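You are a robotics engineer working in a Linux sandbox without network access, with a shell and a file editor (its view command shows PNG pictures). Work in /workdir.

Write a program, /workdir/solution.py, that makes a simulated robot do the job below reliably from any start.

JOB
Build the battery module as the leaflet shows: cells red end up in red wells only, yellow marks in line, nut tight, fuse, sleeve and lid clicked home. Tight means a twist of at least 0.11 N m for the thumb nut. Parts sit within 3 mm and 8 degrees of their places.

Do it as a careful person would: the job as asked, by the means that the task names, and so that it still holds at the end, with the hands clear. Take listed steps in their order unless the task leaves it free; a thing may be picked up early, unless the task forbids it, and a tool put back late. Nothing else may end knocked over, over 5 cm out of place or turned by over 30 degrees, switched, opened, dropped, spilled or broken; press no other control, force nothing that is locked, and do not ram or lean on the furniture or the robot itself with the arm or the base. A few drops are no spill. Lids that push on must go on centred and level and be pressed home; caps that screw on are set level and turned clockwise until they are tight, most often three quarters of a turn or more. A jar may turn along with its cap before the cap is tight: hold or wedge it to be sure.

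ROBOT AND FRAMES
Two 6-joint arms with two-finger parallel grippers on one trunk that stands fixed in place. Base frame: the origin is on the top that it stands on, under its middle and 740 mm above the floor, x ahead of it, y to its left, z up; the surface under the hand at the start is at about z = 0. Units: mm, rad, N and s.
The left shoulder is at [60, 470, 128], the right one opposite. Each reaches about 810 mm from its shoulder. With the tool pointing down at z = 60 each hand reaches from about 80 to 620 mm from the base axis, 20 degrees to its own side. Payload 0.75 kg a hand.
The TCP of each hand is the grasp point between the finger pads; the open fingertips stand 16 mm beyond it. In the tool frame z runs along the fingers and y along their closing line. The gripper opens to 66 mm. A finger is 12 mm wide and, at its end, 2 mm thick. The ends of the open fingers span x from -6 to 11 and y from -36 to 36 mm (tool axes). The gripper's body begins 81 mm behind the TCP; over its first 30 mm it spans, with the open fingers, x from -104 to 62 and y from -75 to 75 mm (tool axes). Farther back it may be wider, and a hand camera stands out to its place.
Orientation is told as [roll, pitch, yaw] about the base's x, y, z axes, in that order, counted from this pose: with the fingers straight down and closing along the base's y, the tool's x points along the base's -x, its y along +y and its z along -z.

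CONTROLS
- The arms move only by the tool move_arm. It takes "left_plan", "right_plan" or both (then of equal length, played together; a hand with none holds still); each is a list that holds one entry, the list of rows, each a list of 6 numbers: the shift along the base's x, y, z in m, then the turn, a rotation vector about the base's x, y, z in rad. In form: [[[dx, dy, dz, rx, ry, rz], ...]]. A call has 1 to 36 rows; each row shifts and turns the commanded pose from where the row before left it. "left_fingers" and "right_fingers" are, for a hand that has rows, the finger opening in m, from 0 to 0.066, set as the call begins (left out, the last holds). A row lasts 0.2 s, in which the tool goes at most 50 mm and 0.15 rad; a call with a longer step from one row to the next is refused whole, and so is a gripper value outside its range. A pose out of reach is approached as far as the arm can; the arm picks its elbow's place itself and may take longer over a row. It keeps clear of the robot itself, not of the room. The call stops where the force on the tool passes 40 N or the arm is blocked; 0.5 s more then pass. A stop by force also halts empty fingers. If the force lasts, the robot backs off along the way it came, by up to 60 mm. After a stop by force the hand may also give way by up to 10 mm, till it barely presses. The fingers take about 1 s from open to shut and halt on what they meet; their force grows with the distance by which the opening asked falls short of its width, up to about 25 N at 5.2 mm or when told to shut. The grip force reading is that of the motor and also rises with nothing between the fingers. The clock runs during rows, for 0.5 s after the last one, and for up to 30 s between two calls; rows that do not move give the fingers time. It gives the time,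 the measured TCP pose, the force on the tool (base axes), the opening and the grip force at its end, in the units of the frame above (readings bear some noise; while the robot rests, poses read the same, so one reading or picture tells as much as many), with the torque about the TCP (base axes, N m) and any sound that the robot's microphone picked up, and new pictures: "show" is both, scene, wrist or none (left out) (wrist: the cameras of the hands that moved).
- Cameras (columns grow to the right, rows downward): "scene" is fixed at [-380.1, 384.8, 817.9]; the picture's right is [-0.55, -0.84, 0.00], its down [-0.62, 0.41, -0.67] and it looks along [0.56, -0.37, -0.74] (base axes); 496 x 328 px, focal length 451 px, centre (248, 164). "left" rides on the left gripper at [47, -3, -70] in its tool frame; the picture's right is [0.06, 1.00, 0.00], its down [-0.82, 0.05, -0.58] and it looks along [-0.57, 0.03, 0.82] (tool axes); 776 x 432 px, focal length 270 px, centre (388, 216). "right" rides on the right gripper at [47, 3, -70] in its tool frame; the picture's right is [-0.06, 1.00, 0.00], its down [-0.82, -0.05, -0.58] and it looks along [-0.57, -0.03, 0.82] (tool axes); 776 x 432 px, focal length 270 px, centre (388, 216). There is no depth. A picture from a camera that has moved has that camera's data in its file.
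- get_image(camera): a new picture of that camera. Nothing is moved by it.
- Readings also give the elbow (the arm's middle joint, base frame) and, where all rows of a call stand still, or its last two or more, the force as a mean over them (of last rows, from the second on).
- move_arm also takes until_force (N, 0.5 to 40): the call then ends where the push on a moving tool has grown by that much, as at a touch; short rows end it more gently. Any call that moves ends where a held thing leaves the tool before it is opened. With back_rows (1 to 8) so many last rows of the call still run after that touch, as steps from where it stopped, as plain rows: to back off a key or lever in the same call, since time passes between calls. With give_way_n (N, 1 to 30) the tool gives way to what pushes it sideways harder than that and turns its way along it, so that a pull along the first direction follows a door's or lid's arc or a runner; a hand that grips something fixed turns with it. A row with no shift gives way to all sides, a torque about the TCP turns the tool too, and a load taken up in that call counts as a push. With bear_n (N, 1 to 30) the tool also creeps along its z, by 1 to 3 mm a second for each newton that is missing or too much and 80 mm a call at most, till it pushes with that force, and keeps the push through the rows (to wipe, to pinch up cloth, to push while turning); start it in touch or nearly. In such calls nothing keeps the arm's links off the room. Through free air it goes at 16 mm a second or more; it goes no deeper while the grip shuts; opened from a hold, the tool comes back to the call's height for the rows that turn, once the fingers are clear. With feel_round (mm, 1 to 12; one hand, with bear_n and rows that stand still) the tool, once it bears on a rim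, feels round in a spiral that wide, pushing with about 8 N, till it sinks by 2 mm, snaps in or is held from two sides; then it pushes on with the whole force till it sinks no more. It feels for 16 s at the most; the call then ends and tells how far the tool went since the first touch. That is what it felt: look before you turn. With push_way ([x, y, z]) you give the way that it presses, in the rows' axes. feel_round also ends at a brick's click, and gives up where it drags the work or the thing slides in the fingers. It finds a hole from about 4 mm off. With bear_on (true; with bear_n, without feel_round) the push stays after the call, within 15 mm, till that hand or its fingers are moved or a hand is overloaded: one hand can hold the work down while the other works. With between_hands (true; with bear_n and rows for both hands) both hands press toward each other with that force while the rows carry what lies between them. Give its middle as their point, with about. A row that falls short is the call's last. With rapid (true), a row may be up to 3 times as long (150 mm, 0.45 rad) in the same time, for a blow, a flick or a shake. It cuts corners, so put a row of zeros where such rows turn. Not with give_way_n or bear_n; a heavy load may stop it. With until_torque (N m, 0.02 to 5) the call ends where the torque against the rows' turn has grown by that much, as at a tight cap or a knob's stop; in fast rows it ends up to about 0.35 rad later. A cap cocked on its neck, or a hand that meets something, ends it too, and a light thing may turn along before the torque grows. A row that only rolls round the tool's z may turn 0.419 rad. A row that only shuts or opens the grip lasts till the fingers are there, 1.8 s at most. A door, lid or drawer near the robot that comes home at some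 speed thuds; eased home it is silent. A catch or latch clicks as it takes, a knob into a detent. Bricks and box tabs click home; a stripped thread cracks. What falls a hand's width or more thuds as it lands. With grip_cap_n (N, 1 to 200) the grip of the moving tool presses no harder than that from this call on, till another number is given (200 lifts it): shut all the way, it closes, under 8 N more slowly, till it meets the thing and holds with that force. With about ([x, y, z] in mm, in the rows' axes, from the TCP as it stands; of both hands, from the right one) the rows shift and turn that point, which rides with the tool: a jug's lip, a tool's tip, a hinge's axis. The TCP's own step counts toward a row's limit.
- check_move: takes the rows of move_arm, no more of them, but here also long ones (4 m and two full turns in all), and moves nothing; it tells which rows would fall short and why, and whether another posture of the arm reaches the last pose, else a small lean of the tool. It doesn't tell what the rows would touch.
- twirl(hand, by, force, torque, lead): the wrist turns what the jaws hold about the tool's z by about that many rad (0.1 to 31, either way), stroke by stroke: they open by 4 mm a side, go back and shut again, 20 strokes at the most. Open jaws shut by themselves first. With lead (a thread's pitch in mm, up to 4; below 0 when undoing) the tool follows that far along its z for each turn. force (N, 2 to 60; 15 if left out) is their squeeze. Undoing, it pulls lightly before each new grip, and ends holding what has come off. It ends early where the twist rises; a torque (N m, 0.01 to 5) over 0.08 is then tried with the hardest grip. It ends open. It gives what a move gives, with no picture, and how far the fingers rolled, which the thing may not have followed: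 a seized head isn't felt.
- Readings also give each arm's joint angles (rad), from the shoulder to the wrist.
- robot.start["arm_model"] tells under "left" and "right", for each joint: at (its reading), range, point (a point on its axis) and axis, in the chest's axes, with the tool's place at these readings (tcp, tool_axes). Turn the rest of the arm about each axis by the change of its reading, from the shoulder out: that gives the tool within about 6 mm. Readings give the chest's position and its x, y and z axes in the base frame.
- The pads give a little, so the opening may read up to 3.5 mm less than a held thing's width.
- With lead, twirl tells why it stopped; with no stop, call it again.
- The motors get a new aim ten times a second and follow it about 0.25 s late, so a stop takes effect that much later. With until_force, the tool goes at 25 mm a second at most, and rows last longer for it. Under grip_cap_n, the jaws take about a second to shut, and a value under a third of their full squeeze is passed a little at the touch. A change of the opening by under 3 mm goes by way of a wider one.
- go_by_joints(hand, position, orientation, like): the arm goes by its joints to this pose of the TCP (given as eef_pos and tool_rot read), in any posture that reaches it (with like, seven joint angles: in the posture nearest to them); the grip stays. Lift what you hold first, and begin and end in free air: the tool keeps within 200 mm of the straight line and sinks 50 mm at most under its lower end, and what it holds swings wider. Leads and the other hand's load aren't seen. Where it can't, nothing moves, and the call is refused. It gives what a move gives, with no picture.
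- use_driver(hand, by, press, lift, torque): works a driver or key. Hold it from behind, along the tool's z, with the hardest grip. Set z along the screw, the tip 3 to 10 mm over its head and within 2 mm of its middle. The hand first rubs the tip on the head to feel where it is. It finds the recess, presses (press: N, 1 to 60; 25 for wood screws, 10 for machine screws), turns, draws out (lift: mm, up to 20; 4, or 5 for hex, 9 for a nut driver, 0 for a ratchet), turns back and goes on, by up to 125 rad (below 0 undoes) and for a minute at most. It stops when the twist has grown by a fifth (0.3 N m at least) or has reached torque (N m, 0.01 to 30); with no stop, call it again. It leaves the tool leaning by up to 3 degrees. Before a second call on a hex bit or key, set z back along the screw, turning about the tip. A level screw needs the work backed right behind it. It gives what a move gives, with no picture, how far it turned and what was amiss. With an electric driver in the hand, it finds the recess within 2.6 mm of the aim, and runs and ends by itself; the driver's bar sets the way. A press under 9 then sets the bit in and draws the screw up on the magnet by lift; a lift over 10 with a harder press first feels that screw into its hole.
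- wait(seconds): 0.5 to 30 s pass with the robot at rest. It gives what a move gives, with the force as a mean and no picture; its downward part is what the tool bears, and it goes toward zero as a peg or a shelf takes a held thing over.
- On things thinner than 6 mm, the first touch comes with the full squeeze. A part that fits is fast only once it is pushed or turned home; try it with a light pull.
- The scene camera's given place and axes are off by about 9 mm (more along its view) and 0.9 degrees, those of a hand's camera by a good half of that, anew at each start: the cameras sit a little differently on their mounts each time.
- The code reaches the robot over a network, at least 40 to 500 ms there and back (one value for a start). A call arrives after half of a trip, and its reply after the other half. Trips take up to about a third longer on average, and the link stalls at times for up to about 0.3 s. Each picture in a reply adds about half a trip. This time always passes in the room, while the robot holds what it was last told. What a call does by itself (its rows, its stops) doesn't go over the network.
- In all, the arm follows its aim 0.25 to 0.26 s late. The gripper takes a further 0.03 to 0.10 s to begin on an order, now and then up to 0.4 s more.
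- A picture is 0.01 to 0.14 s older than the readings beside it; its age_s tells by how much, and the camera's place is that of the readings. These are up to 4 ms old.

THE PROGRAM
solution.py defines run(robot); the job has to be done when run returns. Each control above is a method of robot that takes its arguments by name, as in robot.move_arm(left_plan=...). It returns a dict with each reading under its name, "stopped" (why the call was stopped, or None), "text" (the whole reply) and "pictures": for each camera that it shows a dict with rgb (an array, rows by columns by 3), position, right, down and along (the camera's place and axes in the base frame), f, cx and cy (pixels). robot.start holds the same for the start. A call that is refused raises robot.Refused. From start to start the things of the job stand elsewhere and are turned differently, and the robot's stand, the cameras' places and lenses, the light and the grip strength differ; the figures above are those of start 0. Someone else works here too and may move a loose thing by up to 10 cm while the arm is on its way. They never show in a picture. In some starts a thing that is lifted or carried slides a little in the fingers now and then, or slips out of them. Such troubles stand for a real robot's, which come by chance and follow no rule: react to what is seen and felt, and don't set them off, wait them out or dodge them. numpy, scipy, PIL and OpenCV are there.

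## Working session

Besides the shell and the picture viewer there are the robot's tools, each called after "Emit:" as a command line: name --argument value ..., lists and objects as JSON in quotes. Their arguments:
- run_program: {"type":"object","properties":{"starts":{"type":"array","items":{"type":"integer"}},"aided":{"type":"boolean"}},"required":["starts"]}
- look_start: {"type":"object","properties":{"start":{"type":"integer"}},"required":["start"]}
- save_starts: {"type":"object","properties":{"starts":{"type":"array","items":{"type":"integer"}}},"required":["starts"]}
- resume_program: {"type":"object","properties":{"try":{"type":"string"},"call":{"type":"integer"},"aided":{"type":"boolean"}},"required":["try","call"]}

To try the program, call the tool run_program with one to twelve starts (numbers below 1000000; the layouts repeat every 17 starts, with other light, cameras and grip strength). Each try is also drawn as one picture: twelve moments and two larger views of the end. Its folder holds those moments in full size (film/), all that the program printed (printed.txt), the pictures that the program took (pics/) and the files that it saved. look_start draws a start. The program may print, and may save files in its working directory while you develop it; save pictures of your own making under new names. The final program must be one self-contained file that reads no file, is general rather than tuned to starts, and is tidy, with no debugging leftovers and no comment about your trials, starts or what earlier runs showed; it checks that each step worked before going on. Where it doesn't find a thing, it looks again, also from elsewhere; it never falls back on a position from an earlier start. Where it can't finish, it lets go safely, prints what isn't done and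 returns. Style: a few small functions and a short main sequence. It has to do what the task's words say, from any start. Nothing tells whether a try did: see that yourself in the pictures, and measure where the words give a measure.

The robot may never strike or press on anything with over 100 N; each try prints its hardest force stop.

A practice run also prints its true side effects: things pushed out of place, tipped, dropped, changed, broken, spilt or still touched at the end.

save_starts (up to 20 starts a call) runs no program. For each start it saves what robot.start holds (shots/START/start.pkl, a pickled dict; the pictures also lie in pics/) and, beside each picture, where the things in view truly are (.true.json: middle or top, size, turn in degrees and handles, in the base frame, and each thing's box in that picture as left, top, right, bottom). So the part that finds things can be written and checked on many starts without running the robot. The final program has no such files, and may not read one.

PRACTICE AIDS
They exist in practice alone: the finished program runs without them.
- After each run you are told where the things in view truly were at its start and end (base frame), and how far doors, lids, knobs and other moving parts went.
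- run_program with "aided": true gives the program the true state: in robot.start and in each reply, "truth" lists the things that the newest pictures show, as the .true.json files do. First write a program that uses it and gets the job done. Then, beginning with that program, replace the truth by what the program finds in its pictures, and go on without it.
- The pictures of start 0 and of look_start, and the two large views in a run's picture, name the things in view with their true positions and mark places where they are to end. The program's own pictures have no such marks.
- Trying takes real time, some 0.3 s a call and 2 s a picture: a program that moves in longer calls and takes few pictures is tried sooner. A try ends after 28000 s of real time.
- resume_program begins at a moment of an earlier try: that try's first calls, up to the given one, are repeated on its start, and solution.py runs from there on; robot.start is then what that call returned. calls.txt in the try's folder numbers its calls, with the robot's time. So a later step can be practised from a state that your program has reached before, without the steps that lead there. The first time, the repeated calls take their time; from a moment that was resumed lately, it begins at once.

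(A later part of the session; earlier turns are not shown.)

```bash
cd /workdir && sed -i '/^STIFFNESS = /d' src/10_geometry.py && cat src/40_* src/45_* src/50_* src/55_*
```

```text
# ---------------------------------------------------------------- the arms

def camera_pose(picture):
    pose = shift(*picture['position'])
    pose[:3, :3] = Rotation.from_matrix(np.c_[picture['right'], picture['down'], picture['along']]).as_matrix()
    return pose


class Arm:
    """One arm. It keeps the commanded pose (aim), the joints' slack, the errors of its readings,
    the part in its fingers (load) and that part's pose in the tool's frame (held)."""

    # camera mount, joint zeros and stand, in mm and mrad
    ERROR_SPREAD = np.array([5, 5, 10, 12, 12, 12, 40, 40, 40, 40, 40, 40, 30, 30, 3, 15, 15])

    def __init__(self, robot, hand, sounds):
        self.robot, self.hand, self.side = robot, hand, 1 if hand == 'left' else -1
        self.shoulder, self.home = shift(60, 470 * self.side, 128), shift(300, 450 * self.side, 250) @ pointing(0, 0.3)
        self.sightings, self.sounds, self.slack = [], sounds, np.zeros(6)
        self.load = self.held = None
        self.read(robot.start)
        self.given_mount = inv(self.shoulder @ forward(self.q)) @ camera_pose(robot.start['pictures'][hand])
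        self.assume(np.zeros(17))
        self.aim = shift(*forward(self.q - sag(self.q))[:3, 3]) @ pointing(0)

    def assume(self, errors):
        self.errors, self.zeros = errors, errors[6:12] / 1000
        self.mount = nudge(self.given_mount, errors[:6] * MILLI)
        self.stand = nudge(self.shoulder, np.r_[errors[12:], 0] * MILLI)

    def tool_at(self, q):
        return self.stand @ forward(q + self.zeros)

    def joints_for(self, pose):
        return inverse(inv(self.stand) @ pose) - self.zeros

    def joints_near(self, pose):
        """The joint angles that bring the tool as near to the pose as their ranges allow."""
        return np.clip(inverse(inv(self.stand) @ pose, JOINT_LOW[2] + self.zeros[2] - CRANK - 0.05) - self.zeros,
                       JOINT_LOW - 0.05, JOINT_HIGH + 0.05)

    @property
    def tool(self):
        return self.tool_at(self.q)

    @property
    def levers(self):
        """How the tool shifts along x, y and z as each joint turns."""
        return np.array([(self.tool_at(self.q + each / 1000) - self.tool)[:3, 3] for each in np.eye(6)]).T * 1000

    def note(self, view, fit, of_fingers=False):
        """Keeps a sighting of the foot, or of the own fingers, for the calibration."""
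        doubt = 0.25 * inv(fit.information) + np.diag((MILLI * [0.3, 0.3, 0.3, 2, 2, 2]) ** 2)
        self.sightings.append((None if of_fingers else view.q, inv(view.camera) @ fit.pose,
                               np.linalg.cholesky(inv(doubt)).T))

    def calibrate(self, foot):
        def misses(errors):
            self.assume(errors)
            return np.concatenate([errors / self.ERROR_SPREAD] + [
                weight @ between(np.eye(4) if q is None else inv(self.tool_at(q)) @ foot, self.mount @ seen)
                for q, seen, weight in self.sightings])

        self.assume(least_squares(misses, self.errors, loss='soft_l1', f_scale=2, ftol=1e-4,
                                  x_scale=self.ERROR_SPREAD).x)

    def listen(self, reply):
        self.sounds.extend(re.findall('snap|click|pop', str(reply.get('heard'))))
        return reply

    @property
    def clicks(self):
        return len(self.sounds) - self.sounds.count('pop')

    def read(self, reply):
        self.reply, self.opening = self.listen(reply), reply[f'{self.hand}_gripper_width']
        pose = shift(*reply[f'{self.hand}_eef_pos'])
        pose[:3, :3] = Rotation.from_euler('xyz', reply[f'{self.hand}_tool_rot']).as_matrix()
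        self.q = inverse(inv(self.shoulder) @ pose @ pointing(0))
        force, torque = np.array(reply[f'{self.hand}_wrist_force']), np.array(reply[f'{self.hand}_ft_torque'])
        self.twist = pose[:3, 2] @ torque
        # reckoned from the shoulder's torque alone, the upward force is spared the other joints' friction
        lever, axis = (pose - self.shoulder)[:3, 3], turn_z(self.q[0])[:3, 1]
        self.upthrust = (np.cross(lever, force) + 1000 * torque) @ axis / (np.cross(lever, UP) @ axis)

    def send(self, aims, opening=None, **options):
        """Leads the commanded pose through the aims, in rows that are short enough."""
        rows, aim_before, q_before = [], inverse(self.aim), self.q
        for aim in aims:
            step = aim[:3, 3] - self.aim[:3, 3]
            turn = Rotation.from_matrix(aim[:3, :3] @ self.aim[:3, :3].T).as_rotvec()
            count = int(max(norm(step) / 48, norm(turn) / 0.145)) + 1
            step = np.round(step / count, 1)
            rows += [[*(step / 1000).tolist(), *(turn / count).tolist()]] * count
            self.aim = shift(*(self.aim[:3, 3] + count * step - aim[:3, 3])) @ aim
        if opening is not None:
            options[f'{self.hand}_fingers'] = float(np.clip(opening, 0, 66)) / 1000
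        for first in range(0, len(rows), 36):
            self.read(self.robot.move_arm(**{f'{self.hand}_plan': [rows[first:first + 36]]}, **options))
            short = [key for key in self.reply if 'out of reach' in key]
            if self.reply['stopped'] or short:
                self.aim, self.slack = forward(self.q - sag(self.q)), np.zeros(6)
                raise Trouble(self.reply['stopped'] or short[0])
        asked, went = inverse(self.aim) - aim_before, self.q - q_before
        self.slack = np.where((np.abs(went) > 1e-3) & (asked * went > 0), np.sign(went) * FRICTION_BAND,
                              np.clip(self.slack + asked - went, -FRICTION_BAND, FRICTION_BAND))

    def follow(self, path, **options):
        """Goes through the joint angles of the path, aiming off by the sag and the friction."""
        aims, slack = [], self.slack
        for before, q in zip([self.q, *path], path):
            slack = np.clip(slack + 3 * (q - before), -FRICTION_BAND, FRICTION_BAND)
            aims.append(forward(q - sag(q) + 0.8 * slack))
        self.send(aims + aims[-1:], **options)

    def line(self, start, end, pace=30):
        """Joint angles along a straight way of the tool."""
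        step = between(start, end)
        count = int(max(norm(step[:3]), 300 * norm(step[3:])) / pace) + 1
        return [self.joints_near(nudge(start, step * (k + 1) / count)) for k in range(count)]

    def swing(self, start, end):
        """Joint angles along an even turn of all joints."""
        probes = [self.tool_at(q) for q in np.linspace(start, end, 6)]
        steps = [between(*pair) for pair in zip(probes, probes[1:])]
        count = int(5 * max(max(norm(step[:3]) / 36, norm(step[3:]) / 0.12) for step in steps)) + 1
        return list(np.linspace(start, end, count + 1)[1:])

    def push(self, step, pace=4, **options):
        """Shifts the commanded pose, and leaves the tool to follow as far as it can."""
        step = (forward(self.joints_for(shift(*step) @ self.tool)) - forward(self.q))[:3, 3]
        count = int(norm(step) / pace) + 1
        aims = [shift(*(step * (k + 1) / count)) @ self.aim for k in range(count)]
        self.send(aims + aims[-1:], **options)

    def steer(self, wanted, **options):
        """Shifts the tool a little, aiming so much farther as the joints' slack will swallow."""
        tool, levers, step = self.tool, self.levers, np.array(wanted, float)
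        rates = np.array([self.joints_for(shift(*axis) @ tool) - self.q for axis in np.eye(3)]).T
        for _ in range(60):
            wound = self.slack + rates @ step
            step += 0.6 * (wanted - levers @ (wound - np.clip(wound, -FRICTION_BAND, FRICTION_BAND)))
        self.push(step, **options)

    def roll(self, angle, **options):
        """Turns the last joint alone, to the angle or till it is stopped; gives the torque against a clockwise turn."""
        *others, start = inverse(self.aim)
        angles = np.linspace(start, angle, int(abs(angle - start) / 0.14) + 2)[1:]
        with contextlib.suppress(Trouble):
            self.send([forward([*others, each]) for each in (*angles, angle, angle)], **options)
        return self.twist

    def wiggle(self, angle):
        """Turns the load to and fro about its own upright."""
        frame = shift(*(self.aim - forward(self.q))[:3, 3]) @ forward(self.q) @ self.held
        self.send([frame @ turn_z(angle * np.sin(phase)) @ inv(frame) @ self.aim for phase in around(24)[::-1]])

    def anchor(self):
        """Reckons the commanded pose afresh from where the tool hangs in free air."""
        self.aim = forward(self.q - sag(self.q) + 0.8 * self.slack)

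    def grip(self, opening, **options):
        self.send([self.aim] * 2, opening, **options)

    def look(self):
        picture = self.listen(self.robot.get_image(camera=self.hand))['pictures'][self.hand]
        self.q = inverse(inv(self.shoulder) @ camera_pose(picture) @ inv(self.given_mount))
        return View(self, picture)


# ---------------------------------------------------------------- keeping clear

MAP_CORNER, MAP_STEP, MAP_SIZE = np.array([-250, -800]), 2, np.array([520, 800])
MARGINS = np.array([1, 4, 9, 18])
HAND_BODY = np.array([(x, y, -76) for x in (-25, 0, 25) for y in np.linspace(-78, 78, 11)]
                     + [(x, y, -73) for x in (45, 64) for y in (-10, 10)]
                     + [(x, y, z) for x, z in ((-45, -88), (-65, -86), (-90, -86), (-112, -108)) for y in (-25, 0, 25)]
                     + [(x, y, z) for x in (-35, 35) for y in (-35, 35) for z in (-150, -190, -230)])
FINGER_LEVELS = np.array([0, 5, 10, 16, 24, 34, 46, 60, 74])
HAND_MARGINS = np.r_[[2] * len(HAND_BODY), np.tile(FINGER_LEVELS > 30, 12)]
TIP, FLIGHT_LEVEL = 16.0, 145


def hand_points(opening):
    """Points on the outside of the hand, in the tool's frame."""
    up = FINGER_LEVELS
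    return np.vstack([HAND_BODY] + [np.c_[across, finger * (opening / 2 + thick), TIP - up]
                                    for across in (-5 - 0.3 * up, 1 + 0 * up, 8 + 0.25 * up)
                                    for finger in (-1, 1) for thick in (0 * up, np.maximum(2, 0.5 + 0.48 * up))])


def map_cells(points):
    return tuple(np.clip(np.rint((points[:, :2] - MAP_CORNER) / MAP_STEP), 0, MAP_SIZE - 1).astype(int).T)


def disc(radius):
    return cv2.getStructuringElement(cv2.MORPH_ELLIPSE, (int(radius // MAP_STEP * 2 + 1),) * 2)


def stamp(heights, solids):
    """Raises the height map to the top of the solids."""
    corners = edges_of(solids, 1e5 * UP)[0]
    low, high = corners.min(0) // MAP_STEP * MAP_STEP, corners.max(0) + MAP_STEP
    spots = np.mgrid[low[0]:high[0]:MAP_STEP, low[1]:high[1]:MAP_STEP, 0:1].reshape(3, -1).T
    np.maximum.at(heights, map_cells(spots), 1e5 * (1 - cast(solids, 1e5 * UP, spots - 1e5 * UP)[0]))


class Room:
    """The heights of all that stands on the table, grown by each of the margins."""

    def __init__(self, heights):
        self.heights = np.array([cv2.dilate(heights, disc(margin)) + 0.7 * margin for margin in MARGINS])

    def overlap(self, points, margins):
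        """By how much the points would have to rise to be clear."""
        return (self.heights[(margins, *map_cells(points))] - points[:, 2]).max()

    def route(self, arm, goal, body):
        """Joint angles that lead up, across above all loose things, and down to the goal."""
        options = []
        for level in range(170, 430, 20):
            up, down = (arm.line(end, shift(z=max(0, level - end[2, 3])) @ end) for end in (arm.tool, goal))
            across = arm.swing(up[-1], down[-1])
            swept = np.vstack([carry(arm.tool_at(q), body) for q in np.linspace(up[-1], down[-1], 2 * len(across) + 1)])
            overlap = max(self.overlap(swept, 3), FLIGHT_LEVEL - swept[:, 2].min())
            options.append((overlap, [*up, *across, *down[-2::-1], arm.joints_near(goal)]))
            if overlap < 0:
                break
        return min(options, key=lambda option: option[0])[1]


# ---------------------------------------------------------------- the parts and the leaflet's steps

Grip = collections.namedtuple('Grip', 'pose width opening')
# proof: the share of its edges that a picture has to show before a part is believed to be there
Kind = collections.namedtuple('Kind', 'name shape paints proof middle radius postures turns grips')
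Step = collections.namedtuple('Step', 'kind host place entry clicks')


class Part:
    def __init__(self, kind, pose):
        self.kind, self.pose = kind, pose

    @property
    def solids(self):
        return placed(self.kind.shape, self.pose)

    @property
    def middle(self):
        return carry(self.pose, self.kind.middle * UP)

    @property
    def spins(self):
        """Whether a turn about the upright leaves it the same."""
        return len(self.kind.turns) > 4 and abs(self.pose[2, 2]) > 0.9

    @property
    def holder(self):
        """A screen for the end of a standing cell that may be in a socket of the cell board."""
        return [Rod('finger', -9, 24, 45, self.middle[:2])] if self.kind is CELL and self.spins else []

    def covers(self, point):
        x, y, z = carry(inv(self.pose), point)
        return np.hypot(x, y) < self.kind.radius + 3 and abs(z - self.kind.middle) < self.kind.middle + 3


def solids_near(parts, point):
    """The solids of those parts that may hide the point or stand behind it."""
    return [solid for part in parts if norm((part.middle - point)[:2]) < 70 + 2 * part.kind.radius
            for solid in part.solids]


def overturned(height):
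    return shift(z=height) @ turn_x(np.pi)


def turns(count, height=None):
    """The poses in which a part is the same as before: turned and, with its height given, overturned."""
    return [turn_z(angle) @ end for angle in around(count) for end in ends(height)]


def ends(height):
    return [np.eye(4)] + ([overturned(height)] if height else [])


def grips(point, depth, width, spare, yaws, leans, height=None):
    """Holds on a point of a part, with the fingertips so deep beyond it; yaws and leans in degrees."""
    return [Grip(end @ shift(*point) @ pointing(*np.radians(angles)) @ shift(z=depth - TIP), width, width + spare)
            for angles in itertools.product(yaws, leans) for end in ends(height)]


def tilted(tilts, rolls=(0,)):
    return [turn_z(yaw) @ turn_y(np.radians(tilt)) @ turn_z(np.radians(roll))
            for yaw, tilt, roll in itertools.product(around(12), tilts, rolls)]


# ways in which a part may rest, each with the mrad by which it may be tilted further
UPRIGHT, EITHER_END, TURNED = ([np.eye(4)], 15), (ends(1), 15), (tilted([0]), 15)
LYING, PROPPED, ASLANT = (tilted([90]), 15), (tilted([0]), 250), (tilted([25, 65, 115, 155]), 250)

ANY_YAW, LEANS, ANY_LEAN = range(0, 360, 15), (0, 15, -15, 30, -30, 45), (0, 15, -15, 30, -30, 45, -45, 60, -60, 85, -85)
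JIG = Kind('jig', JIG_SHAPE, 'steel', 0.4, 14, 50, [], turns(1), [])
FOOT = Kind('foot', FOOT_SHAPE, 'red', 0.4, 20, 43, [], turns(1), [])
CELL = Kind('cell', CELL_SHAPE, 'teal', 0.4, 35, 11, [EITHER_END, LYING], turns(24),
            grips((0, 0, 62), 8, 21, 16, ANY_YAW, ANY_LEAN, 70))
PLATE = Kind('link plate', PLATE_SHAPE, 'white', 0.5, 12, 38, [TURNED], turns(1), grips((0, 0, 25), 7, 14, 14, (0, 180), LEANS))
PILLAR = Kind('pillar', PILLAR_SHAPE, 'brass', 0.6, 8, 6, [UPRIGHT, LYING], turns(24, 16),
              grips((0, 0, 11), 6, 12, 14, ANY_YAW, ANY_LEAN, 16))
BOARD = Kind('control board', BOARD_SHAPE, 'green', 0.3, 8, 32, [PROPPED], turns(1), grips((0, 0, 5), 4, 55, 11, (90, 270), LEANS))
NUT = Kind('thumb nut', NUT_SHAPE, 'black dark', 0.65, 13, 12, [UPRIGHT, (tilted([75, 180]), 100)], turns(24),
           grips((0, 0, 14), 4, 25, 14, ANY_YAW, ANY_LEAN + (135, -135)))
FUSE = Kind('fuse', FUSE_SHAPE, 'pink', 0.5, 12, 7, [TURNED, (tilted([90], (0, 90)), 15)], turns(2),
            grips((0, 0, 19), 7, 12, 16, (0, 180), ANY_LEAN, 24) + grips((0, 0, 19), 7, 14, 14, (90, 270), ANY_LEAN, 24))
SLEEVE = Kind('sleeve', SLEEVE_SHAPE, 'black', 0.4, 67, 43, [TURNED, LYING], turns(1),
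              [grip._replace(pose=turn @ grip.pose) for turn in turns(24)
               for grip in grips((0, 41.5, 125), 10, 3, 16, (0, 180), LEANS)])
LID = Kind('lid', LID_SHAPE, 'slate', 0.5, 9, 43, [TURNED], turns(2), grips((0, 0, 11), 5, 8, 14, (90, 270), LEANS[:4]))
# holds on the lid's rim together with the sleeve's wall
RIM_GRIPS = [grip._replace(pose=grip.pose @ shift(-3)) for x in (-38.6, 38.6)
             for grip in grips((x, 0, 2.5), 0, 11, 17, (90, 270), LEANS[:3])]

STEPS = [*[Step(CELL, FOOT, shift(x, y, 25) @ (np.eye(4) if paint == 'red' else overturned(70)), 28, False)
           for x, y, paint in WELLS],
         Step(PLATE, FOOT, shift(z=85), 10, False),
         *[Step(PILLAR, PLATE, shift(*pin, 14), 27, False) for pin in PINS],
         Step(BOARD, PLATE, shift(z=30), 20, False),
         Step(NUT, BOARD, shift(z=8 + THREAD), 6, False),
         Step(FUSE, BOARD, shift(0, SOCKET, 8), 7, True),
         Step(SLEEVE, FOOT, shift(z=26), 7, True),
         Step(LID, SLEEVE, shift(z=128), 7, True)]
SLEEVE_OVER_STACK = Step(SLEEVE, PLATE, shift(z=-59), 97, False)


# ---------------------------------------------------------------- what is known of the bench

def own_body():
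    """A height map of the robot's post and the bases of its arms."""
    heights = np.zeros(MAP_SIZE, np.float32)
    stamp(heights, [Rod('black', 0, 110, 48), Rod('black', 0, 250, 34), Rod('black', 0, 600, 34, (-40, 0))])
    for y in (-470, 470):
        stamp(heights, [Rod('black', 0, height, radius, (60, y)) for height, radius in ((12, 100), (120, 89), (150, 62))])
    return heights


class Bench:
    """The arms, the loose and the built parts, maps of the table, the sounds of catches, and failed tool poses."""

    def __init__(self, robot):
        self.loose, self.built, self.failed, self.sounds = [], [], [], []
        self.arms = [Arm(robot, hand, self.sounds) for hand in ('left', 'right')]
        self.fixed, self.table, self.bare, self.jig = own_body(), None, None, None
        self.doubted = False

    @property
    def popped(self):
        """Whether the last catch that was heard has let go."""
        return self.sounds[-1:] == ['pop']

    def other(self, arm):
        return self.arms[arm is self.arms[0]]

    def room(self, without=None):
        """What the hand has to keep clear of while it handles a part; the table is no higher than that part is seen."""
        heights = self.fixed.copy()
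        for part in self.loose + self.built:
            if part is not without:
                stamp(heights, part.solids)
        if without:
            heights[heights == 0] = min(edges_of(without.solids, 1e5 * UP)[0][:, 2].min(), 0)
        return Room(heights)

    @contextlib.contextmanager
    def attempting(self, *poses):
        """If what is done with these tool poses fails, they are shunned from then on."""
        self.failed += poses
        yield
        del self.failed[-len(poses):]

    def near(self, part):
        return solids_near([other for other in self.loose + self.built if other is not part], part.middle)

    def host(self, step):
        return next(part for part in self.built if part.kind is step.host)

    def missing(self, kind):
        """How many parts of the kind are neither built in nor found."""
        return sum(step.kind is kind for step in STEPS) - sum(part.kind is kind for part in self.built + self.loose)
```

```bash
cd /workdir && cat src/60_* src/70_*
```

```text
# ---------------------------------------------------------------- finding things

LANDMARK = JIG_SHAPE + FOOT_SHAPE
UNCALIBRATED = np.array([20, 20, 20, 100, 100, 100])
FOOT_SCATTER = np.array([16, 16, 0, 0, 0, 170])
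SURE, LIKELY = 0.5, 0.2
MAP_SPOTS = MAP_CORNER + MAP_STEP * np.moveaxis(np.indices(MAP_SIZE), 0, -1)
WITHIN_REACH = np.float32(np.hypot(MAP_SPOTS[..., 0] - 60, np.abs(MAP_SPOTS[..., 1]) - 470) < 680)


def overhead(view, image, height):
    """An image of the view as it lies on the map, if all that it shows is at that height."""
    plane = [[0, MAP_STEP, MAP_CORNER[0]], [MAP_STEP, 0, MAP_CORNER[1]], [0, 0, height], [0, 0, 1]]
    lens = np.c_[view.focal * np.eye(3, 2), [*view.centre, 1]]
    return cv2.warpPerspective(image, lens @ inv(view.camera)[:3] @ plane, MAP_SIZE[::-1].tolist(),
                               flags=cv2.WARP_INVERSE_MAP | cv2.INTER_LINEAR)


def blobs(views, paint, heights, radius, count, where=WITHIN_REACH):
    """The points where the views agree best on a round patch of the paint at each of the heights, after their scores."""
    votes = np.min([sum(overhead(view, view.showing(paint), height) for view in views)
                    / (sum(overhead(view, view.steepness, height) for view in views) + 0.7) for height in heights], 0)
    votes, patches = cv2.GaussianBlur(votes, (0, 0), 1.2), 0
    for angle in around(16):
        inner, outer = (np.roll(votes, np.rint(size * turn_z(angle)[:2, 0] / MAP_STEP).astype(int), (0, 1))
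                        for size in (radius - 7, radius + 6))
        patches += np.sqrt(np.maximum(inner - outer, 0)) * where / 16
    for _ in range(count):
        _, best, _, cell = cv2.minMaxLoc(patches)
        if best > 0.15:
            yield best, np.r_[MAP_CORNER + MAP_STEP * np.array(cell[::-1]), sum(heights) / len(heights)]
        cv2.circle(patches, cell, int(1.7 * radius / MAP_STEP), 0, -1)


def best_views(views, kind, point, others):
    """The views that show a part at the point best."""
    corners = point + np.array(list(itertools.product((-0.7, 0.7), repeat=3))) * [kind.radius, kind.radius, kind.middle]

    def worth(view):
        open_way = view.frames(view.project(corners)) & (cast(others + view.fingers, view.eye, corners - view.eye)[0] > 0.97)
        shown = sample(view.steepness + view.showing(kind.paints.split()[0]), view.project(point)[None, None])[0, 0]
        return (0.1 + open_way.mean()) ** 2 * shown / norm(point - view.eye)

    return sorted(views, key=worth, reverse=True)[:3]


def find_foot(views):
    """The best sighting of the foot in the views of an arm whose errors are not yet known."""
    for yaw in np.radians([0, 20, -20, 40, -40]):
        fits = []
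        for view in views:
            for _, point in blobs([view], 'red', [45], 35, 2):
                guess = shift(*point[:2]) @ turn_z(yaw)
                fits.append(seek_shape(view, LANDMARK, guess, UNCALIBRATED, scatter(guess, FOOT_SCATTER)))
        best = max(fits, key=lambda fit: fit.share * fit.count, default=None)
        if best and best.share > 0.5:
            return shift(*best.pose[:2, 3]) @ turn_z(heading(best.pose[:, 0]))
    return None


def leeway(kind, pose, spread):
    """A spread along the base's axes as one along the part's own; a round part is not turned."""
    own = (spread.reshape(2, 3) @ np.abs(pose[:3, :3])).ravel()
    return own if len(kind.turns) < 4 else np.r_[own[:5], 1]


def likeliest(views, shape, pose, point, others):
    """The pose near the given one in which the shape's edges match the views best, after its score."""
    for reach, blur in (([16, 16, 7, 0, 0, 270], 2.6), ([5, 5, 4, 0, 0, 130], 1.5)):
        moves = scatter(shift(*point), np.array(reach), 400)
        scores = sum(view.scores(placed(shape, pose), moves, others, blur) for view in views)
        pose = moves[scores.argmax()] @ pose
    return scores.max(), pose


def find_at(views, kind, point, postures, others):
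    """The best fit of a part whose middle is near the point; it tries the postures till one fits well."""
    views, fits = best_views(views, kind, point, others), []
    for rests, tilt in postures:
        poses = [shift(*(point - carry(rest, kind.middle * UP))) @ rest for rest in rests]
        scene = others + Part(kind, poses[0]).holder
        guesses = sorted((likeliest(views, kind.shape, pose, point, scene) for pose in poses), key=lambda guess: -guess[0])
        spread = np.array([6, 6, 6, tilt, tilt, 200])
        fits += [fit_shape(views, kind.shape, guess, leeway(kind, guess, spread), scene, (4, 3, 2, 2))
                 for _, guess in guesses[:3]]
        if max(fit.share for fit in fits) > kind.proof + 0.22:
            break
    return max(fits, key=lambda fit: fit.share)


def find_parts(bench, views, kind, anyhow):
    """The missing parts of a kind; anyhow: also those that are aslant or on top of things."""
    span, count, known, finds = max(kind.middle - 19, 0), bench.missing(kind), bench.built + bench.loose, []
    upright = {kind.middle + 4 - span, kind.middle + 4 + span}
    searches = [(upright, kind.postures, 3), ([kind.radius], kind.postures[1:], 6), (upright, kind.postures[:1], 24)]
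    searches += [([height], kind.postures + [ASLANT], 4) for height in range(20, 150, 20) if anyhow]
    seeds = ((score, point, postures) for heights, postures, more in searches if postures for paint in kind.paints.split()
             for score, point in blobs(views, paint, heights, kind.radius, count + more, bench.table))
    for score, point, postures in seeds:
        sure = [part for worth, part in finds if worth > SURE]
        if len(sure) >= count:
            break
        if not any(part.covers(point) for part in known + sure):
            fit = find_at(views, kind, point, postures, solids_near(known + sure, point))
            letdowns = sum(norm(pose[:2, 3] - point[:2]) < 20 + kind.radius for pose in bench.failed)
            finds.append((fit.share - kind.proof + score / 2 - 0.05 * letdowns, Part(kind, fit.pose)))
    parts = []
    for worth, part in sorted(finds, key=lambda find: -find[0]):
        if worth > LIKELY and not any(other.covers(part.middle) for other in known + parts):
            parts.append(part)
    return parts[:count]


def turn_to_label(views, sleeve):
    """Turns the sleeve's pose to where the views show its label, lighter than the wall above, or cannot rule it out."""
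    angles = around(120) - np.pi
    outward = -np.c_[np.cos(angles), np.sin(angles), 0 * angles]
    points, votes = carry(sleeve.pose, 43 * outward + np.outer([60, 75, 90, 114], UP)[:, None]), 0
    for view in views:
        pixels, rays = view.project(points), points - view.eye
        facing = -(rays * (outward @ sleeve.pose[:3, :3].T)).sum(2) / norm(rays, axis=2)
        clear = view.frames(pixels) & (cast(view.fingers, view.eye, np.vstack(rays))[0].reshape(4, -1) > 1)
        light = np.log(view.colours(pixels)[..., 0] + 20)
        votes += (np.maximum(facing - 0.2, 0) * clear.all(0) * np.clip(4 * (light - light[3] - 0.45), -1, 1))[:3].sum(0)
    best = max(range(120), key=lambda turn: np.roll(votes, 13 - turn)[:27].sum() - 0.5 * abs(angles[turn]))
    sleeve.pose = sleeve.pose @ turn_z(angles[best])


def is_overturned(views, fuse, others):
    """Whether the views show the fuse's white top at its other end."""
    votes = 0
    for view in views:
        fit = fit_shape([view], FUSE_SHAPE[:1], fuse.pose, np.array([3, 3, 3, 20, 20, 20]), others)
        if fit.share > 0.4:
            given, other = (view.favours(placed(FUSE_SHAPE, fit.pose @ end), others) for end in ends(24))
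            votes += other - given
    return votes > 0.05


def hidden_heights(views):
    """For each place, up to which height no view has seen bare table through it."""
    heights, hidden = np.zeros(MAP_SIZE, np.float32), True
    tables = [cv2.erode(np.uint8((norm((view.tints() - MEAN_TINTS[0]) * [1, 1, 0.4], axis=2) < 0.1) & (view.steepness > 0)), None)
              for view in views]
    for level in range(0, 260, 20):
        hidden &= sum(overhead(view, table, level) for view, table in zip(views, tables)) == 0
        heights[hidden] = level + 20
    return heights


def chart(views):
    """The heights of the robot and of the tall things at the back, the places where parts may be, and the bare places."""
    hidden, fixed, ahead = hidden_heights(views), own_body(), MAP_SPOTS[..., 0]
    bare = cv2.morphologyEx(np.uint8(hidden == 0), cv2.MORPH_OPEN, disc(20))
    table = cv2.fillConvexPoly(0 * bare, cv2.convexHull(cv2.findNonZero(bare)), 1)
    tall = cv2.morphologyEx(np.uint8(hidden > 150), cv2.MORPH_CLOSE, disc(8)) & cv2.erode(table, disc(16)) & (ahead > 400)
    count, labels, boxes, _ = cv2.connectedComponentsWithStats(cv2.morphologyEx(tall, cv2.MORPH_OPEN, disc(24)))
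    for label in range(1, count):
        if ahead[labels == label].max() > 620:
            leans_back = boxes[label, cv2.CC_STAT_WIDTH] * MAP_STEP > 330
            depth = MAP_STEP * np.cumsum(np.cumsum(labels == label, 0) > 0, 0)
            fixed = np.maximum(fixed, np.float32(np.minimum(depth * (2.2 if leans_back else 200), 320)))
    return fixed, WITHIN_REACH * table * (fixed < 13), bare


# ---------------------------------------------------------------- choosing a hold

Plan = collections.namedtuple('Plan', 'cost part arm grip goal step')
NO_PLAN, DETOUR = Plan(np.inf, *[None] * 5), 3.5


def cheapest(plans):
    return min(plans, key=lambda plan: plan.cost, default=NO_PLAN)


def strain(arm, pose, rise):
    """A cost for the arm's posture at the pose and above it; endless where it cannot get there."""
    if pose[2, 2] > -0.2 or abs(pose[2, 1]) > 0.55:
        return np.inf
    low, high = arm.joints_for(pose), arm.joints_for(shift(z=rise) @ pose)
    spare = np.min([low - JOINT_LOW, high - JOINT_LOW, JOINT_HIGH - low, JOINT_HIGH - high], axis=0)
    if spare.min() < 0:
        return np.inf
    return 6 * np.maximum(0.35 - spare, 0).sum() + 0.7 * abs(low[3]) + 0.15 * abs(low[5]) + 5 * (1 + pose[2, 2])


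def crowding(room, pose, opening, leeway_up):
    """A cost for how near the hand comes to other things; endless where staying that much higher would not clear them."""
    points = carry(pose, hand_points(opening))
    overlap = max(room.overlap(points, HAND_MARGINS), 0)
    if overlap > leeway_up:
        return np.inf
    return overlap / 4 + np.clip(room.overlap(points + overlap * UP, HAND_MARGINS + 1), 0, 12) / 4


def awkwardness(room, kind, pose):
    """A cost for building a part in with the tool leaning, or with the camera looking across something."""
    if kind is NUT and pose[2, 2] > -0.99:
        return np.inf
    return 8 * (pose[2, 0] + 0.1) ** 2 + (room.overlap(carry(pose, [(24, -4, 0), (24, 4, 0)]), 0) > -10)


def approach(step):
    """From how high above its seat a part is brought in; a cell has to clear its neighbours, the sleeve the stack."""
    return 84 if step.kind is CELL else 142 if step.kind is SLEEVE else step.entry + 24


def effort(bench, room, arm, opening, step=None):
    """The function that gives the whole cost of having the tool at a pose, on the table or for a step."""
    rise, leeway_up = (0.8 * approach(step), 20 if step.kind is CELL else 1.5) if step else (45, 5)
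    failed, known = np.reshape(bench.failed, (-1, 4, 4)), {}

    def cost(pose):
        key = np.rint(pose * 500 + 0.123).astype(int).tobytes()
        if key not in known:
            known[key] = strain(arm, pose, rise) + (awkwardness(room, step.kind, pose) if step else 0)
            if known[key] < np.inf:
                letdowns = (norm((failed - pose) * [100, 100, 100, 1], axis=(1, 2)) < 60).sum()
                known[key] += crowding(room, pose, opening, leeway_up) + 0.7 * letdowns ** 2
        return known[key]

    return cost


def best_transfer(bench, room, part, goal, step=None, limit=np.inf):
    """The easiest way to bring a part to the goal in one hold, if one costs less than the limit."""
    best, holds = NO_PLAN, part.kind.grips
    for arm, (width, opening) in itertools.product(bench.arms, {grip[1:] for grip in holds}):
        taking, leaving = effort(bench, room, arm, opening), effort(bench, room, arm, width + 6, step)
        for grip in holds:
            cost = taking(part.pose @ grip.pose) if grip[1:] == (width, opening) else np.inf
            for turn in part.kind.turns if cost < limit else ():
                total = cost + 1.5 * leaving(goal @ turn @ grip.pose)
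                if total < limit:
                    best, limit = Plan(total, part, arm, grip, goal @ turn, step), total
    return best


def rests(bench, room, part, lying=False, away_from=None):
    """Poses in which the part can be put down on bare table, at spots that are handy for the arms."""
    free = cv2.erode(bench.bare & (room.heights[0] < 2), disc(24 + (part.kind.middle if lying else part.kind.radius)))
    handy = -norm(MAP_SPOTS - bench.jig[:2, 3], axis=2) - 0.5 * norm(MAP_SPOTS - part.middle[:2], axis=2)
    handy[(free == 0) | (away_from is not None and norm(MAP_SPOTS - away_from[:2], axis=2) < 170)] = -FAR
    stances = ([shift(z=part.kind.radius) @ rest @ shift(z=-part.kind.middle) for rest in LYING[0][::2]] if lying
               else ends(70) if part.kind is CELL else turns(12)[:max(12 // len(part.kind.turns), 1)])
    for _ in range(10):
        _, best, _, cell = cv2.minMaxLoc(handy)
        if best > -FAR:
            yield from (shift(*MAP_SPOTS[cell[::-1]]) @ stance for stance in stances)
        cv2.circle(handy, cell, 70 // MAP_STEP, -FAR, -1)


def best_relay(bench, part, goal, step, limit=np.inf, lying=False):
    """The easiest way to put the part down where another hold can bring it to the goal."""
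    best, room = NO_PLAN, bench.room(part)
    for rest in rests(bench, room, part, lying):
        onward = best_transfer(bench, room, Part(part.kind, rest), goal, step, limit - DETOUR).cost + DETOUR
        plan = best_transfer(bench, room, part, rest, None, 2 * (limit - onward)) if onward < limit else NO_PLAN
        if plan.arm:
            best = plan._replace(cost=onward + plan.cost / 2)
            limit = best.cost
    return best


def rearrangements(bench, part):
    """Ways to help a part that cannot be stood up as it is: to lay it down otherwise, or to move what is near it."""
    for stand in itertools.islice(rests(bench, bench.room(part), part), 2):
        yield best_relay(bench, part, stand, None, lying=True)
    for other in sorted(bench.loose, key=lambda other: norm((other.middle - part.middle)[:2]) - 2 * other.middle[2]):
        if other is not part and norm((other.middle - part.middle)[:2]) < 160:
            room = bench.room(other)
            yield cheapest(best_transfer(bench, room, other, rest) for rest in rests(bench, room, other, False, part.middle))


def choose(bench, step):
    """What to do next for a step: to build a part in, or first to put something down elsewhere."""
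    goal, parts = bench.host(step).pose @ step.place, [part for part in bench.loose if part.kind is step.kind]
    best = cheapest(best_transfer(bench, bench.room(part), part, goal, step) for part in parts)
    for part in parts:
        if best.cost > DETOUR + 3:
            best = cheapest([best, best_relay(bench, part, goal, step, best.cost - 2)])
    for plan in itertools.chain([best], *(rearrangements(bench, part) for part in parts)):
        if plan.arm:
            return plan
    bench.loose = [part for part in bench.loose if part not in parts]
    raise Trouble(f'no {step.kind.name} can be taken')
```

```bash
cd /workdir && cat src/80_* src/85_*
```

```text
# ---------------------------------------------------------------- handling

# how far off a pose may be, in mm and mrad
ON_TABLE = np.array([6, 6, 3, 20, 20, 150])
PROPPED_UP = np.array([6, 6, 6, 150, 150, 150])
IN_VIEW = np.array([1.5, 1.5, 1, 6, 6, 8])
IN_MODULE = np.array([1.5, 1.5, 0.15, 2, 2, 30])
IN_HAND = np.array([2, 2, 2, 60, 60, 100])
SLIDING = np.array([6, 0, 11, 0, 200, 0])
SWINGING = np.array([6, 0, 11, 0, 1100, 0])
ANY_TURN = np.array([0, 0, 0, 0, 0, 1600])
TOUCH, SHOWN = 7.5, 0.35


def stop_if_met(bench, met):
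    """A hand that has met something stops, and things are no longer taken to be where they were seen."""
    if met:
        bench.doubted = True
        raise Trouble('the hand has met something')


def travel(bench, arm, goal, **options):
    """Brings the tool to the goal, clear of all things."""
    nearest, leeway_near = arm.tool_at(arm.joints_near(goal)), [7, 7, 7, 0.05, 0.05, 0.05]
    if norm(between(goal, nearest) / leeway_near) > 7:
        raise Trouble('a pose is out of reach')
    body = hand_points(max(arm.opening, options.get('opening', 0)))
    if arm.load:
        body = np.vstack([body, carry(arm.held, edges_of(arm.load.kind.shape, 1e3 * UP)[0][::4])])
    arm.follow(bench.room(arm.load).route(arm, goal, body), **options)
    stop_if_met(bench, arm.upthrust > 2 * TOUCH)
    if norm(between(arm.tool, nearest) / leeway_near) > 1:
        arm.anchor()
        arm.follow(arm.line(arm.tool, goal))


def park(bench, arm):
    if arm.tool[1, 3] * arm.side < 400 or arm.tool[2, 3] < 220:
        travel(bench, arm, arm.home)


def glide(arm, point, pace=3.0, steering=0.75, force=TOUCH):
    """Goes down to the point, keeping above it, till the tool is there, is borne or a part clicks."""
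    clicks = arm.clicks
    for _ in range(80):
        miss = point - arm.tool[:3, 3]
        if miss[2] > -0.7 or arm.upthrust > force or arm.clicks > clicks:
            break
        step = np.r_[steering * np.clip(miss[:2], -4, 4), max(miss[2], -pace)]
        arm.steer(step) if steering else arm.push(step)


def sight(bench, view, part, spread, moves=None, screens=()):
    """Corrects the part's pose by a picture, and tells which share of its edges the picture shows."""
    if moves is None:
        turning = not part.spins and part.kind is not SLEEVE
        moves = scatter(shift(*part.middle), 2 * spread * [1, 1, 0, 0, 0, turning], 600)
    others = bench.near(part) + list(screens)
    fit = seek_shape(view, part.kind.shape, part.pose, leeway(part.kind, part.pose, spread), moves, others)
    if fit.share > SHOWN:
        part.pose = fit.pose
    return fit.share


def sight_module(bench, view, host, spread=IN_MODULE):
    """Finds the jig, and then the host on it, and gives the host's share; what is built on them moves along."""
    for part in (bench.built[0], host):
        before = part.pose
        if part.kind is JIG:
            part.pose = bench.jig
        share = sight(bench, view, part, IN_VIEW if part.kind is JIG else spread)
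        for rider in bench.built[bench.built.index(part) + 1:]:
            rider.pose = part.pose @ inv(before) @ rider.pose
    return share


def shows(bench, view, step, part):
    """How plainly the view shows the part at its place, and no higher; below zero where it speaks against that."""
    sight_module(bench, view, bench.host(step))
    part.pose = bench.host(step).pose @ step.place
    others, raised = bench.near(part), placed(part.solids, shift(z=10))
    return min(view.favours(part.solids, others), 0.15 - view.favours(raised, others + part.solids))


def sight_load(bench, arm, view):
    """Finds how the part sits in the fingers, in which it may have slid, and tells whether it is seen.

    Only the other arm can see the sleeve.
    """
    part, screens = arm.load, placed(fingers(arm.opening), arm.tool)
    if arm.opening < 1.2:
        raise Trouble(f'the {part.kind.name} has slipped out')
    part.pose, size = arm.tool @ arm.held, min(part.kind.middle / 15, 1)
    if part.kind is SLEEVE and view.arm is arm:
        return False
    for reach in (SLIDING, SWINGING):
        slides = shift(z=-6 * size) @ scatter(arm.tool @ shift(z=10), reach * np.repeat([size, 1], 3), 3000)
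        share = sight(bench, view, part, IN_HAND, slides, screens)
        if share > SHOWN:
            break
    if part.kind is SLEEVE:
        turn_to_label([view], part)
        sight(bench, view, part, IN_HAND / [2, 2, 2, 4, 4, 1], np.eye(4)[None], screens)
    arm.held = inv(arm.tool) @ part.pose
    return share > SHOWN - 0.07


def other_way_round(bench, view, part, share):
    """The part's pose with its ends exchanged, if the view shows it better so."""
    if part.kind is FUSE and is_overturned([view], part, bench.near(part)):
        return part.pose @ overturned(24)
    if part.kind is CELL or part.kind is PLATE:
        twin = Part(part.kind, part.pose @ (overturned(70) if part.kind is CELL else turn_z(np.pi)))
        if sight(bench, view, twin, ON_TABLE / 3, screens=part.holder) > max(share, 0.5):
            return twin.pose
    return None


def recognise(bench, arm, part):
    """Makes sure by a close look that the part is there and the right way round; else forgets it."""
    view, spread = arm.look(), PROPPED_UP if part.kind is BOARD or 0.1 < abs(part.pose[2, 2]) < 0.99 else ON_TABLE
    share = sight(bench, view, part, spread, screens=part.holder)
    if part.kind is LID:
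        share = sight(bench, view, part, spread, scatter(part.pose, ANY_TURN, 90))
    bench.loose.remove(part)
    turned = other_way_round(bench, view, part, share)
    if turned is not None:
        bench.loose.append(Part(part.kind, turned))
        raise Trouble(f'the {part.kind.name} is the other way round')
    if share < min(part.kind.proof, 0.5):
        bench.loose += [] if part.kind is SLEEVE else find_parts(bench, [view], part.kind, False)
        raise Trouble(f'the {part.kind.name} is not where it was')
    bench.loose.append(part)


def take_hold(bench, plan):
    arm, grip, part = plan.arm, plan.grip, plan.part
    park(bench, bench.other(arm))
    travel(bench, arm, shift(z=45) @ part.pose @ grip.pose, opening=max(grip.opening, 50))
    recognise(bench, arm, part)
    if crowding(bench.room(part), part.pose @ grip.pose, grip.opening - 4, 12) == np.inf:
        raise Trouble(f'the {part.kind.name} is too close to something')
    arm.follow(arm.line(arm.tool, shift(z=22) @ part.pose @ grip.pose, 10), opening=grip.opening)
    sight(bench, arm.look(), part, ON_TABLE / 2, screens=part.holder)
    overlap = bench.room(part).overlap(carry(part.pose @ grip.pose, hand_points(grip.opening)), HAND_MARGINS)
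    point = (part.pose @ grip.pose)[:3, 3] + np.clip(overlap, 0, part.kind.middle / 7) * UP
    glide(arm, point, 8)
    stop_if_met(bench, arm.tool[2, 3] > point[2] + 8)
    arm.grip(0)
    if abs(arm.opening + 1.2 - grip.width) > (1.6 if part.kind is SLEEVE and arm.opening < 2 else 4):
        arm.grip(grip.opening)
        raise Trouble(f'the {part.kind.name} is not in the fingers')
    unsquared = [1, 0, 1, 0, 1, part.kind is PLATE]
    arm.load, arm.held = part, inv(nudge(grip.pose, between(part.pose @ grip.pose, arm.tool) * unsquared))


def lift(bench, arm):
    arm.steer(25 * UP)
    sight_load(bench, arm, arm.look())


def ease(arm, force):
    """Lessens the tool's push on what bears it to that force."""
    for _ in range(20):
        if arm.upthrust > force:
            arm.push(max(2, arm.upthrust / 3.5) * UP)


def let_go(arm):
    """Takes the push off the held part, opens the fingers and draws them up."""
    ease(arm, 5)
    if arm.load:
        arm.load.pose, arm.load = arm.tool @ arm.held, None
    arm.grip(arm.opening + 7.5)
    arm.steer(25 * UP, pace=8)
    arm.push(25 * UP, 15, opening=66)


def put_down(bench, arm, rest):
    travel(bench, arm, shift(z=35) @ rest @ inv(arm.held))
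    sight_load(bench, arm, arm.look())
    arm.follow(arm.line(arm.tool, shift(z=12) @ rest @ inv(arm.held), 6))
    glide(arm, (rest @ inv(arm.held))[:3, 3] - 8 * UP, 2.5, 0.5)
    let_go(arm)


def free_hands(bench):
    """Puts down what the hands still hold after a trouble, and forgets what they have lost."""
    for arm in bench.arms:
        if arm.load:
            arm.grip(0)
        if arm.load and arm.opening < 1.2:
            bench.loose.remove(arm.load)
            arm.load = None
        if arm.load:
            with contextlib.suppress(Trouble):
                lift(bench, arm)
            room = bench.room(arm.load)
            cost = effort(bench, room, arm, arm.opening + 7.5)
            poses = [rest @ turn for lying in (False, True) for rest in rests(bench, room, arm.load, lying)
                     for turn in arm.load.kind.turns if not lying or len(arm.load.kind.postures) > 1]
            rest = min(poses, key=lambda pose: cost(pose @ inv(arm.held)) + 5 * (abs(pose[2, 2]) < 0.5))
            with bench.attempting(rest @ inv(arm.held)):
                park(bench, bench.other(arm))
                put_down(bench, arm, rest)


# ---------------------------------------------------------------- looking round

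def glance(arm, pose):
    """A picture from as near to the pose as the arm gets, on a way high above all things."""
    with contextlib.suppress(Trouble):
        arm.follow(arm.swing(arm.q, arm.joints_near(pose)), opening=66)
    return arm.look()


def sweep(arm, aside=0.0):
    """Pictures of the arm's half of the table; toward the table's end the hand keeps near its own base."""
    stations = np.array([(1.3, -1), (1.3, 1), (0.85, 1), (0.8, -1), (0.3, -1), (0.45, 1), (0.05, 1), (-0.25, -1)])
    return [glance(arm, arm.shoulder @ turn_z(-inward * arm.side) @ shift(np.clip(275 + 150 * inward, 220, 350), 0, 125)
                   @ pointing(1.15 * turn * arm.side, -0.1)) for inward, turn in stations - (aside, 0)]


def vantages(bench, arm, point, height):
    """Poses of many kinds, high above all things, from which the camera sees the point beside the fingers."""
    room, outward = Room(bench.fixed), heading(point - arm.shoulder[:3, 3])
    for yaw, lean in ((0, 0.75), (0.8, 0.55), (1.5, 0.3), (0, 0), (-1.5, 0.3), (-0.8, 0.55), (0, 0.35)):
        camera = pointing(outward + yaw, lean) @ arm.mount
        way = camera[:3, :3] @ [0, -0.3, 1]
        eye = point + way * (height + camera[2, 3] - point[2]) / way[2]
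        pose = shift(*(eye - camera[:3, 3])) @ pointing(outward + yaw, lean)
        pose = arm.tool_at(arm.joints_near(pose))
        if pose[2, 3] > height - 25 and room.overlap(carry(pose, HAND_BODY), 3) < 0:
            yield pose


def learn_from(view, foot):
    """Calibrates the view's arm by the foot, if the view shows it."""
    view.locate()
    for guess in [foot] + [shift(*(point - foot[:3, 3])[:2]) @ foot for _, point in blobs([view], 'red', [45], 35, 1)]:
        fit = seek_shape(view, LANDMARK, guess, UNCALIBRATED, scatter(guess, FOOT_SCATTER))
        if fit.share > 0.55 and fit.count > 100:
            view.arm.note(view, fit)
            view.arm.calibrate(foot)
            return


def learn_fingers(view):
    view.locate()
    view.fingers, own = [], view.fingers
    fit = fit_shape([view], fingers(view.opening), view.tool, np.array([3, 3, 5, 10, 10, 30]), (), (24, 12, 6, 3, 2))
    view.fingers = own
    if fit.share > 0.6:
        view.arm.note(view, fit, of_fingers=True)
    return fit.share > 0.6


def find_bearings(bench):
    """Finds the foot and calibrates both arms by it; gives the pictures that it took for that."""
    for aside in (0, 0.2, -0.2):
        sweeps = [sweep(arm, aside) for arm in bench.arms[::-1]][::-1]
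        foot = find_foot(sweeps[0][:4] + sweeps[1][:4])
        if foot is not None:
            break
    else:
        raise Trouble('the foot is not to be seen')
    for arm, views in zip(bench.arms, sweeps):
        views += [glance(arm, pose) for pose in vantages(bench, arm, carry(foot, 30 * UP), 205)]
        glance(arm, arm.home)
        for view in views[::-1]:
            learn_from(view, foot)
        any(learn_fingers(view) for view in views[7::-1])
        arm.calibrate(foot)
    left, right = (arm.stand[:3, 3] for arm in bench.arms)
    foot = inv(shift(*(left + right)[:2] / 2) @ turn_z(heading(left - right) - np.pi / 2) @ shift(-60)) @ foot
    for arm, views in zip(bench.arms, sweeps):
        arm.calibrate(foot)
        for view in views:
            view.locate()
    bench.jig, bench.built = foot, [Part(JIG, foot), Part(FOOT, foot)]
    return sweeps[0] + sweeps[1]


def survey(bench, views, lost=None):
    """Maps the table and finds all loose parts; the lost kind is sought in every posture."""
    bench.fixed, bench.table, bench.bare = chart(views)
    bench.loose, bench.doubted = [], False
    for kind in (SLEEVE, CELL, PLATE, BOARD, LID, NUT, PILLAR, FUSE):
        bench.loose += find_parts(bench, views, kind, kind is lost)
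    for part in bench.loose:
        if part.kind is SLEEVE:
            turn_to_label(views, part)
        if part.kind is FUSE and is_overturned(views, part, bench.near(part)):
            part.pose = part.pose @ overturned(24)


def look_again(bench, step, attempt):
    """Looks for the step's lost part from new places; it may also have fallen into its own place."""
    for arm in bench.arms:
        park(bench, arm)
    views = [view for arm in bench.arms for view in sweep(arm, 0.2 * np.sin(2 * attempt))]
    arm, part = bench.arms[int(bench.jig[1, 3] < 0)], Part(step.kind, bench.host(step).pose @ step.place)
    closer = [glance(arm, pose) for pose in vantages(bench, arm, part.middle, 240)]
    if np.median([shows(bench, view, step, part) for view in closer or views]) > 0.15:
        bench.built.append(part)
    survey(bench, views + closer, step.kind if attempt > 1 else None)
    if part in bench.built and step.kind in (NUT, FUSE, SLEEVE, LID):
        bench.loose.append(bench.built.pop())
```

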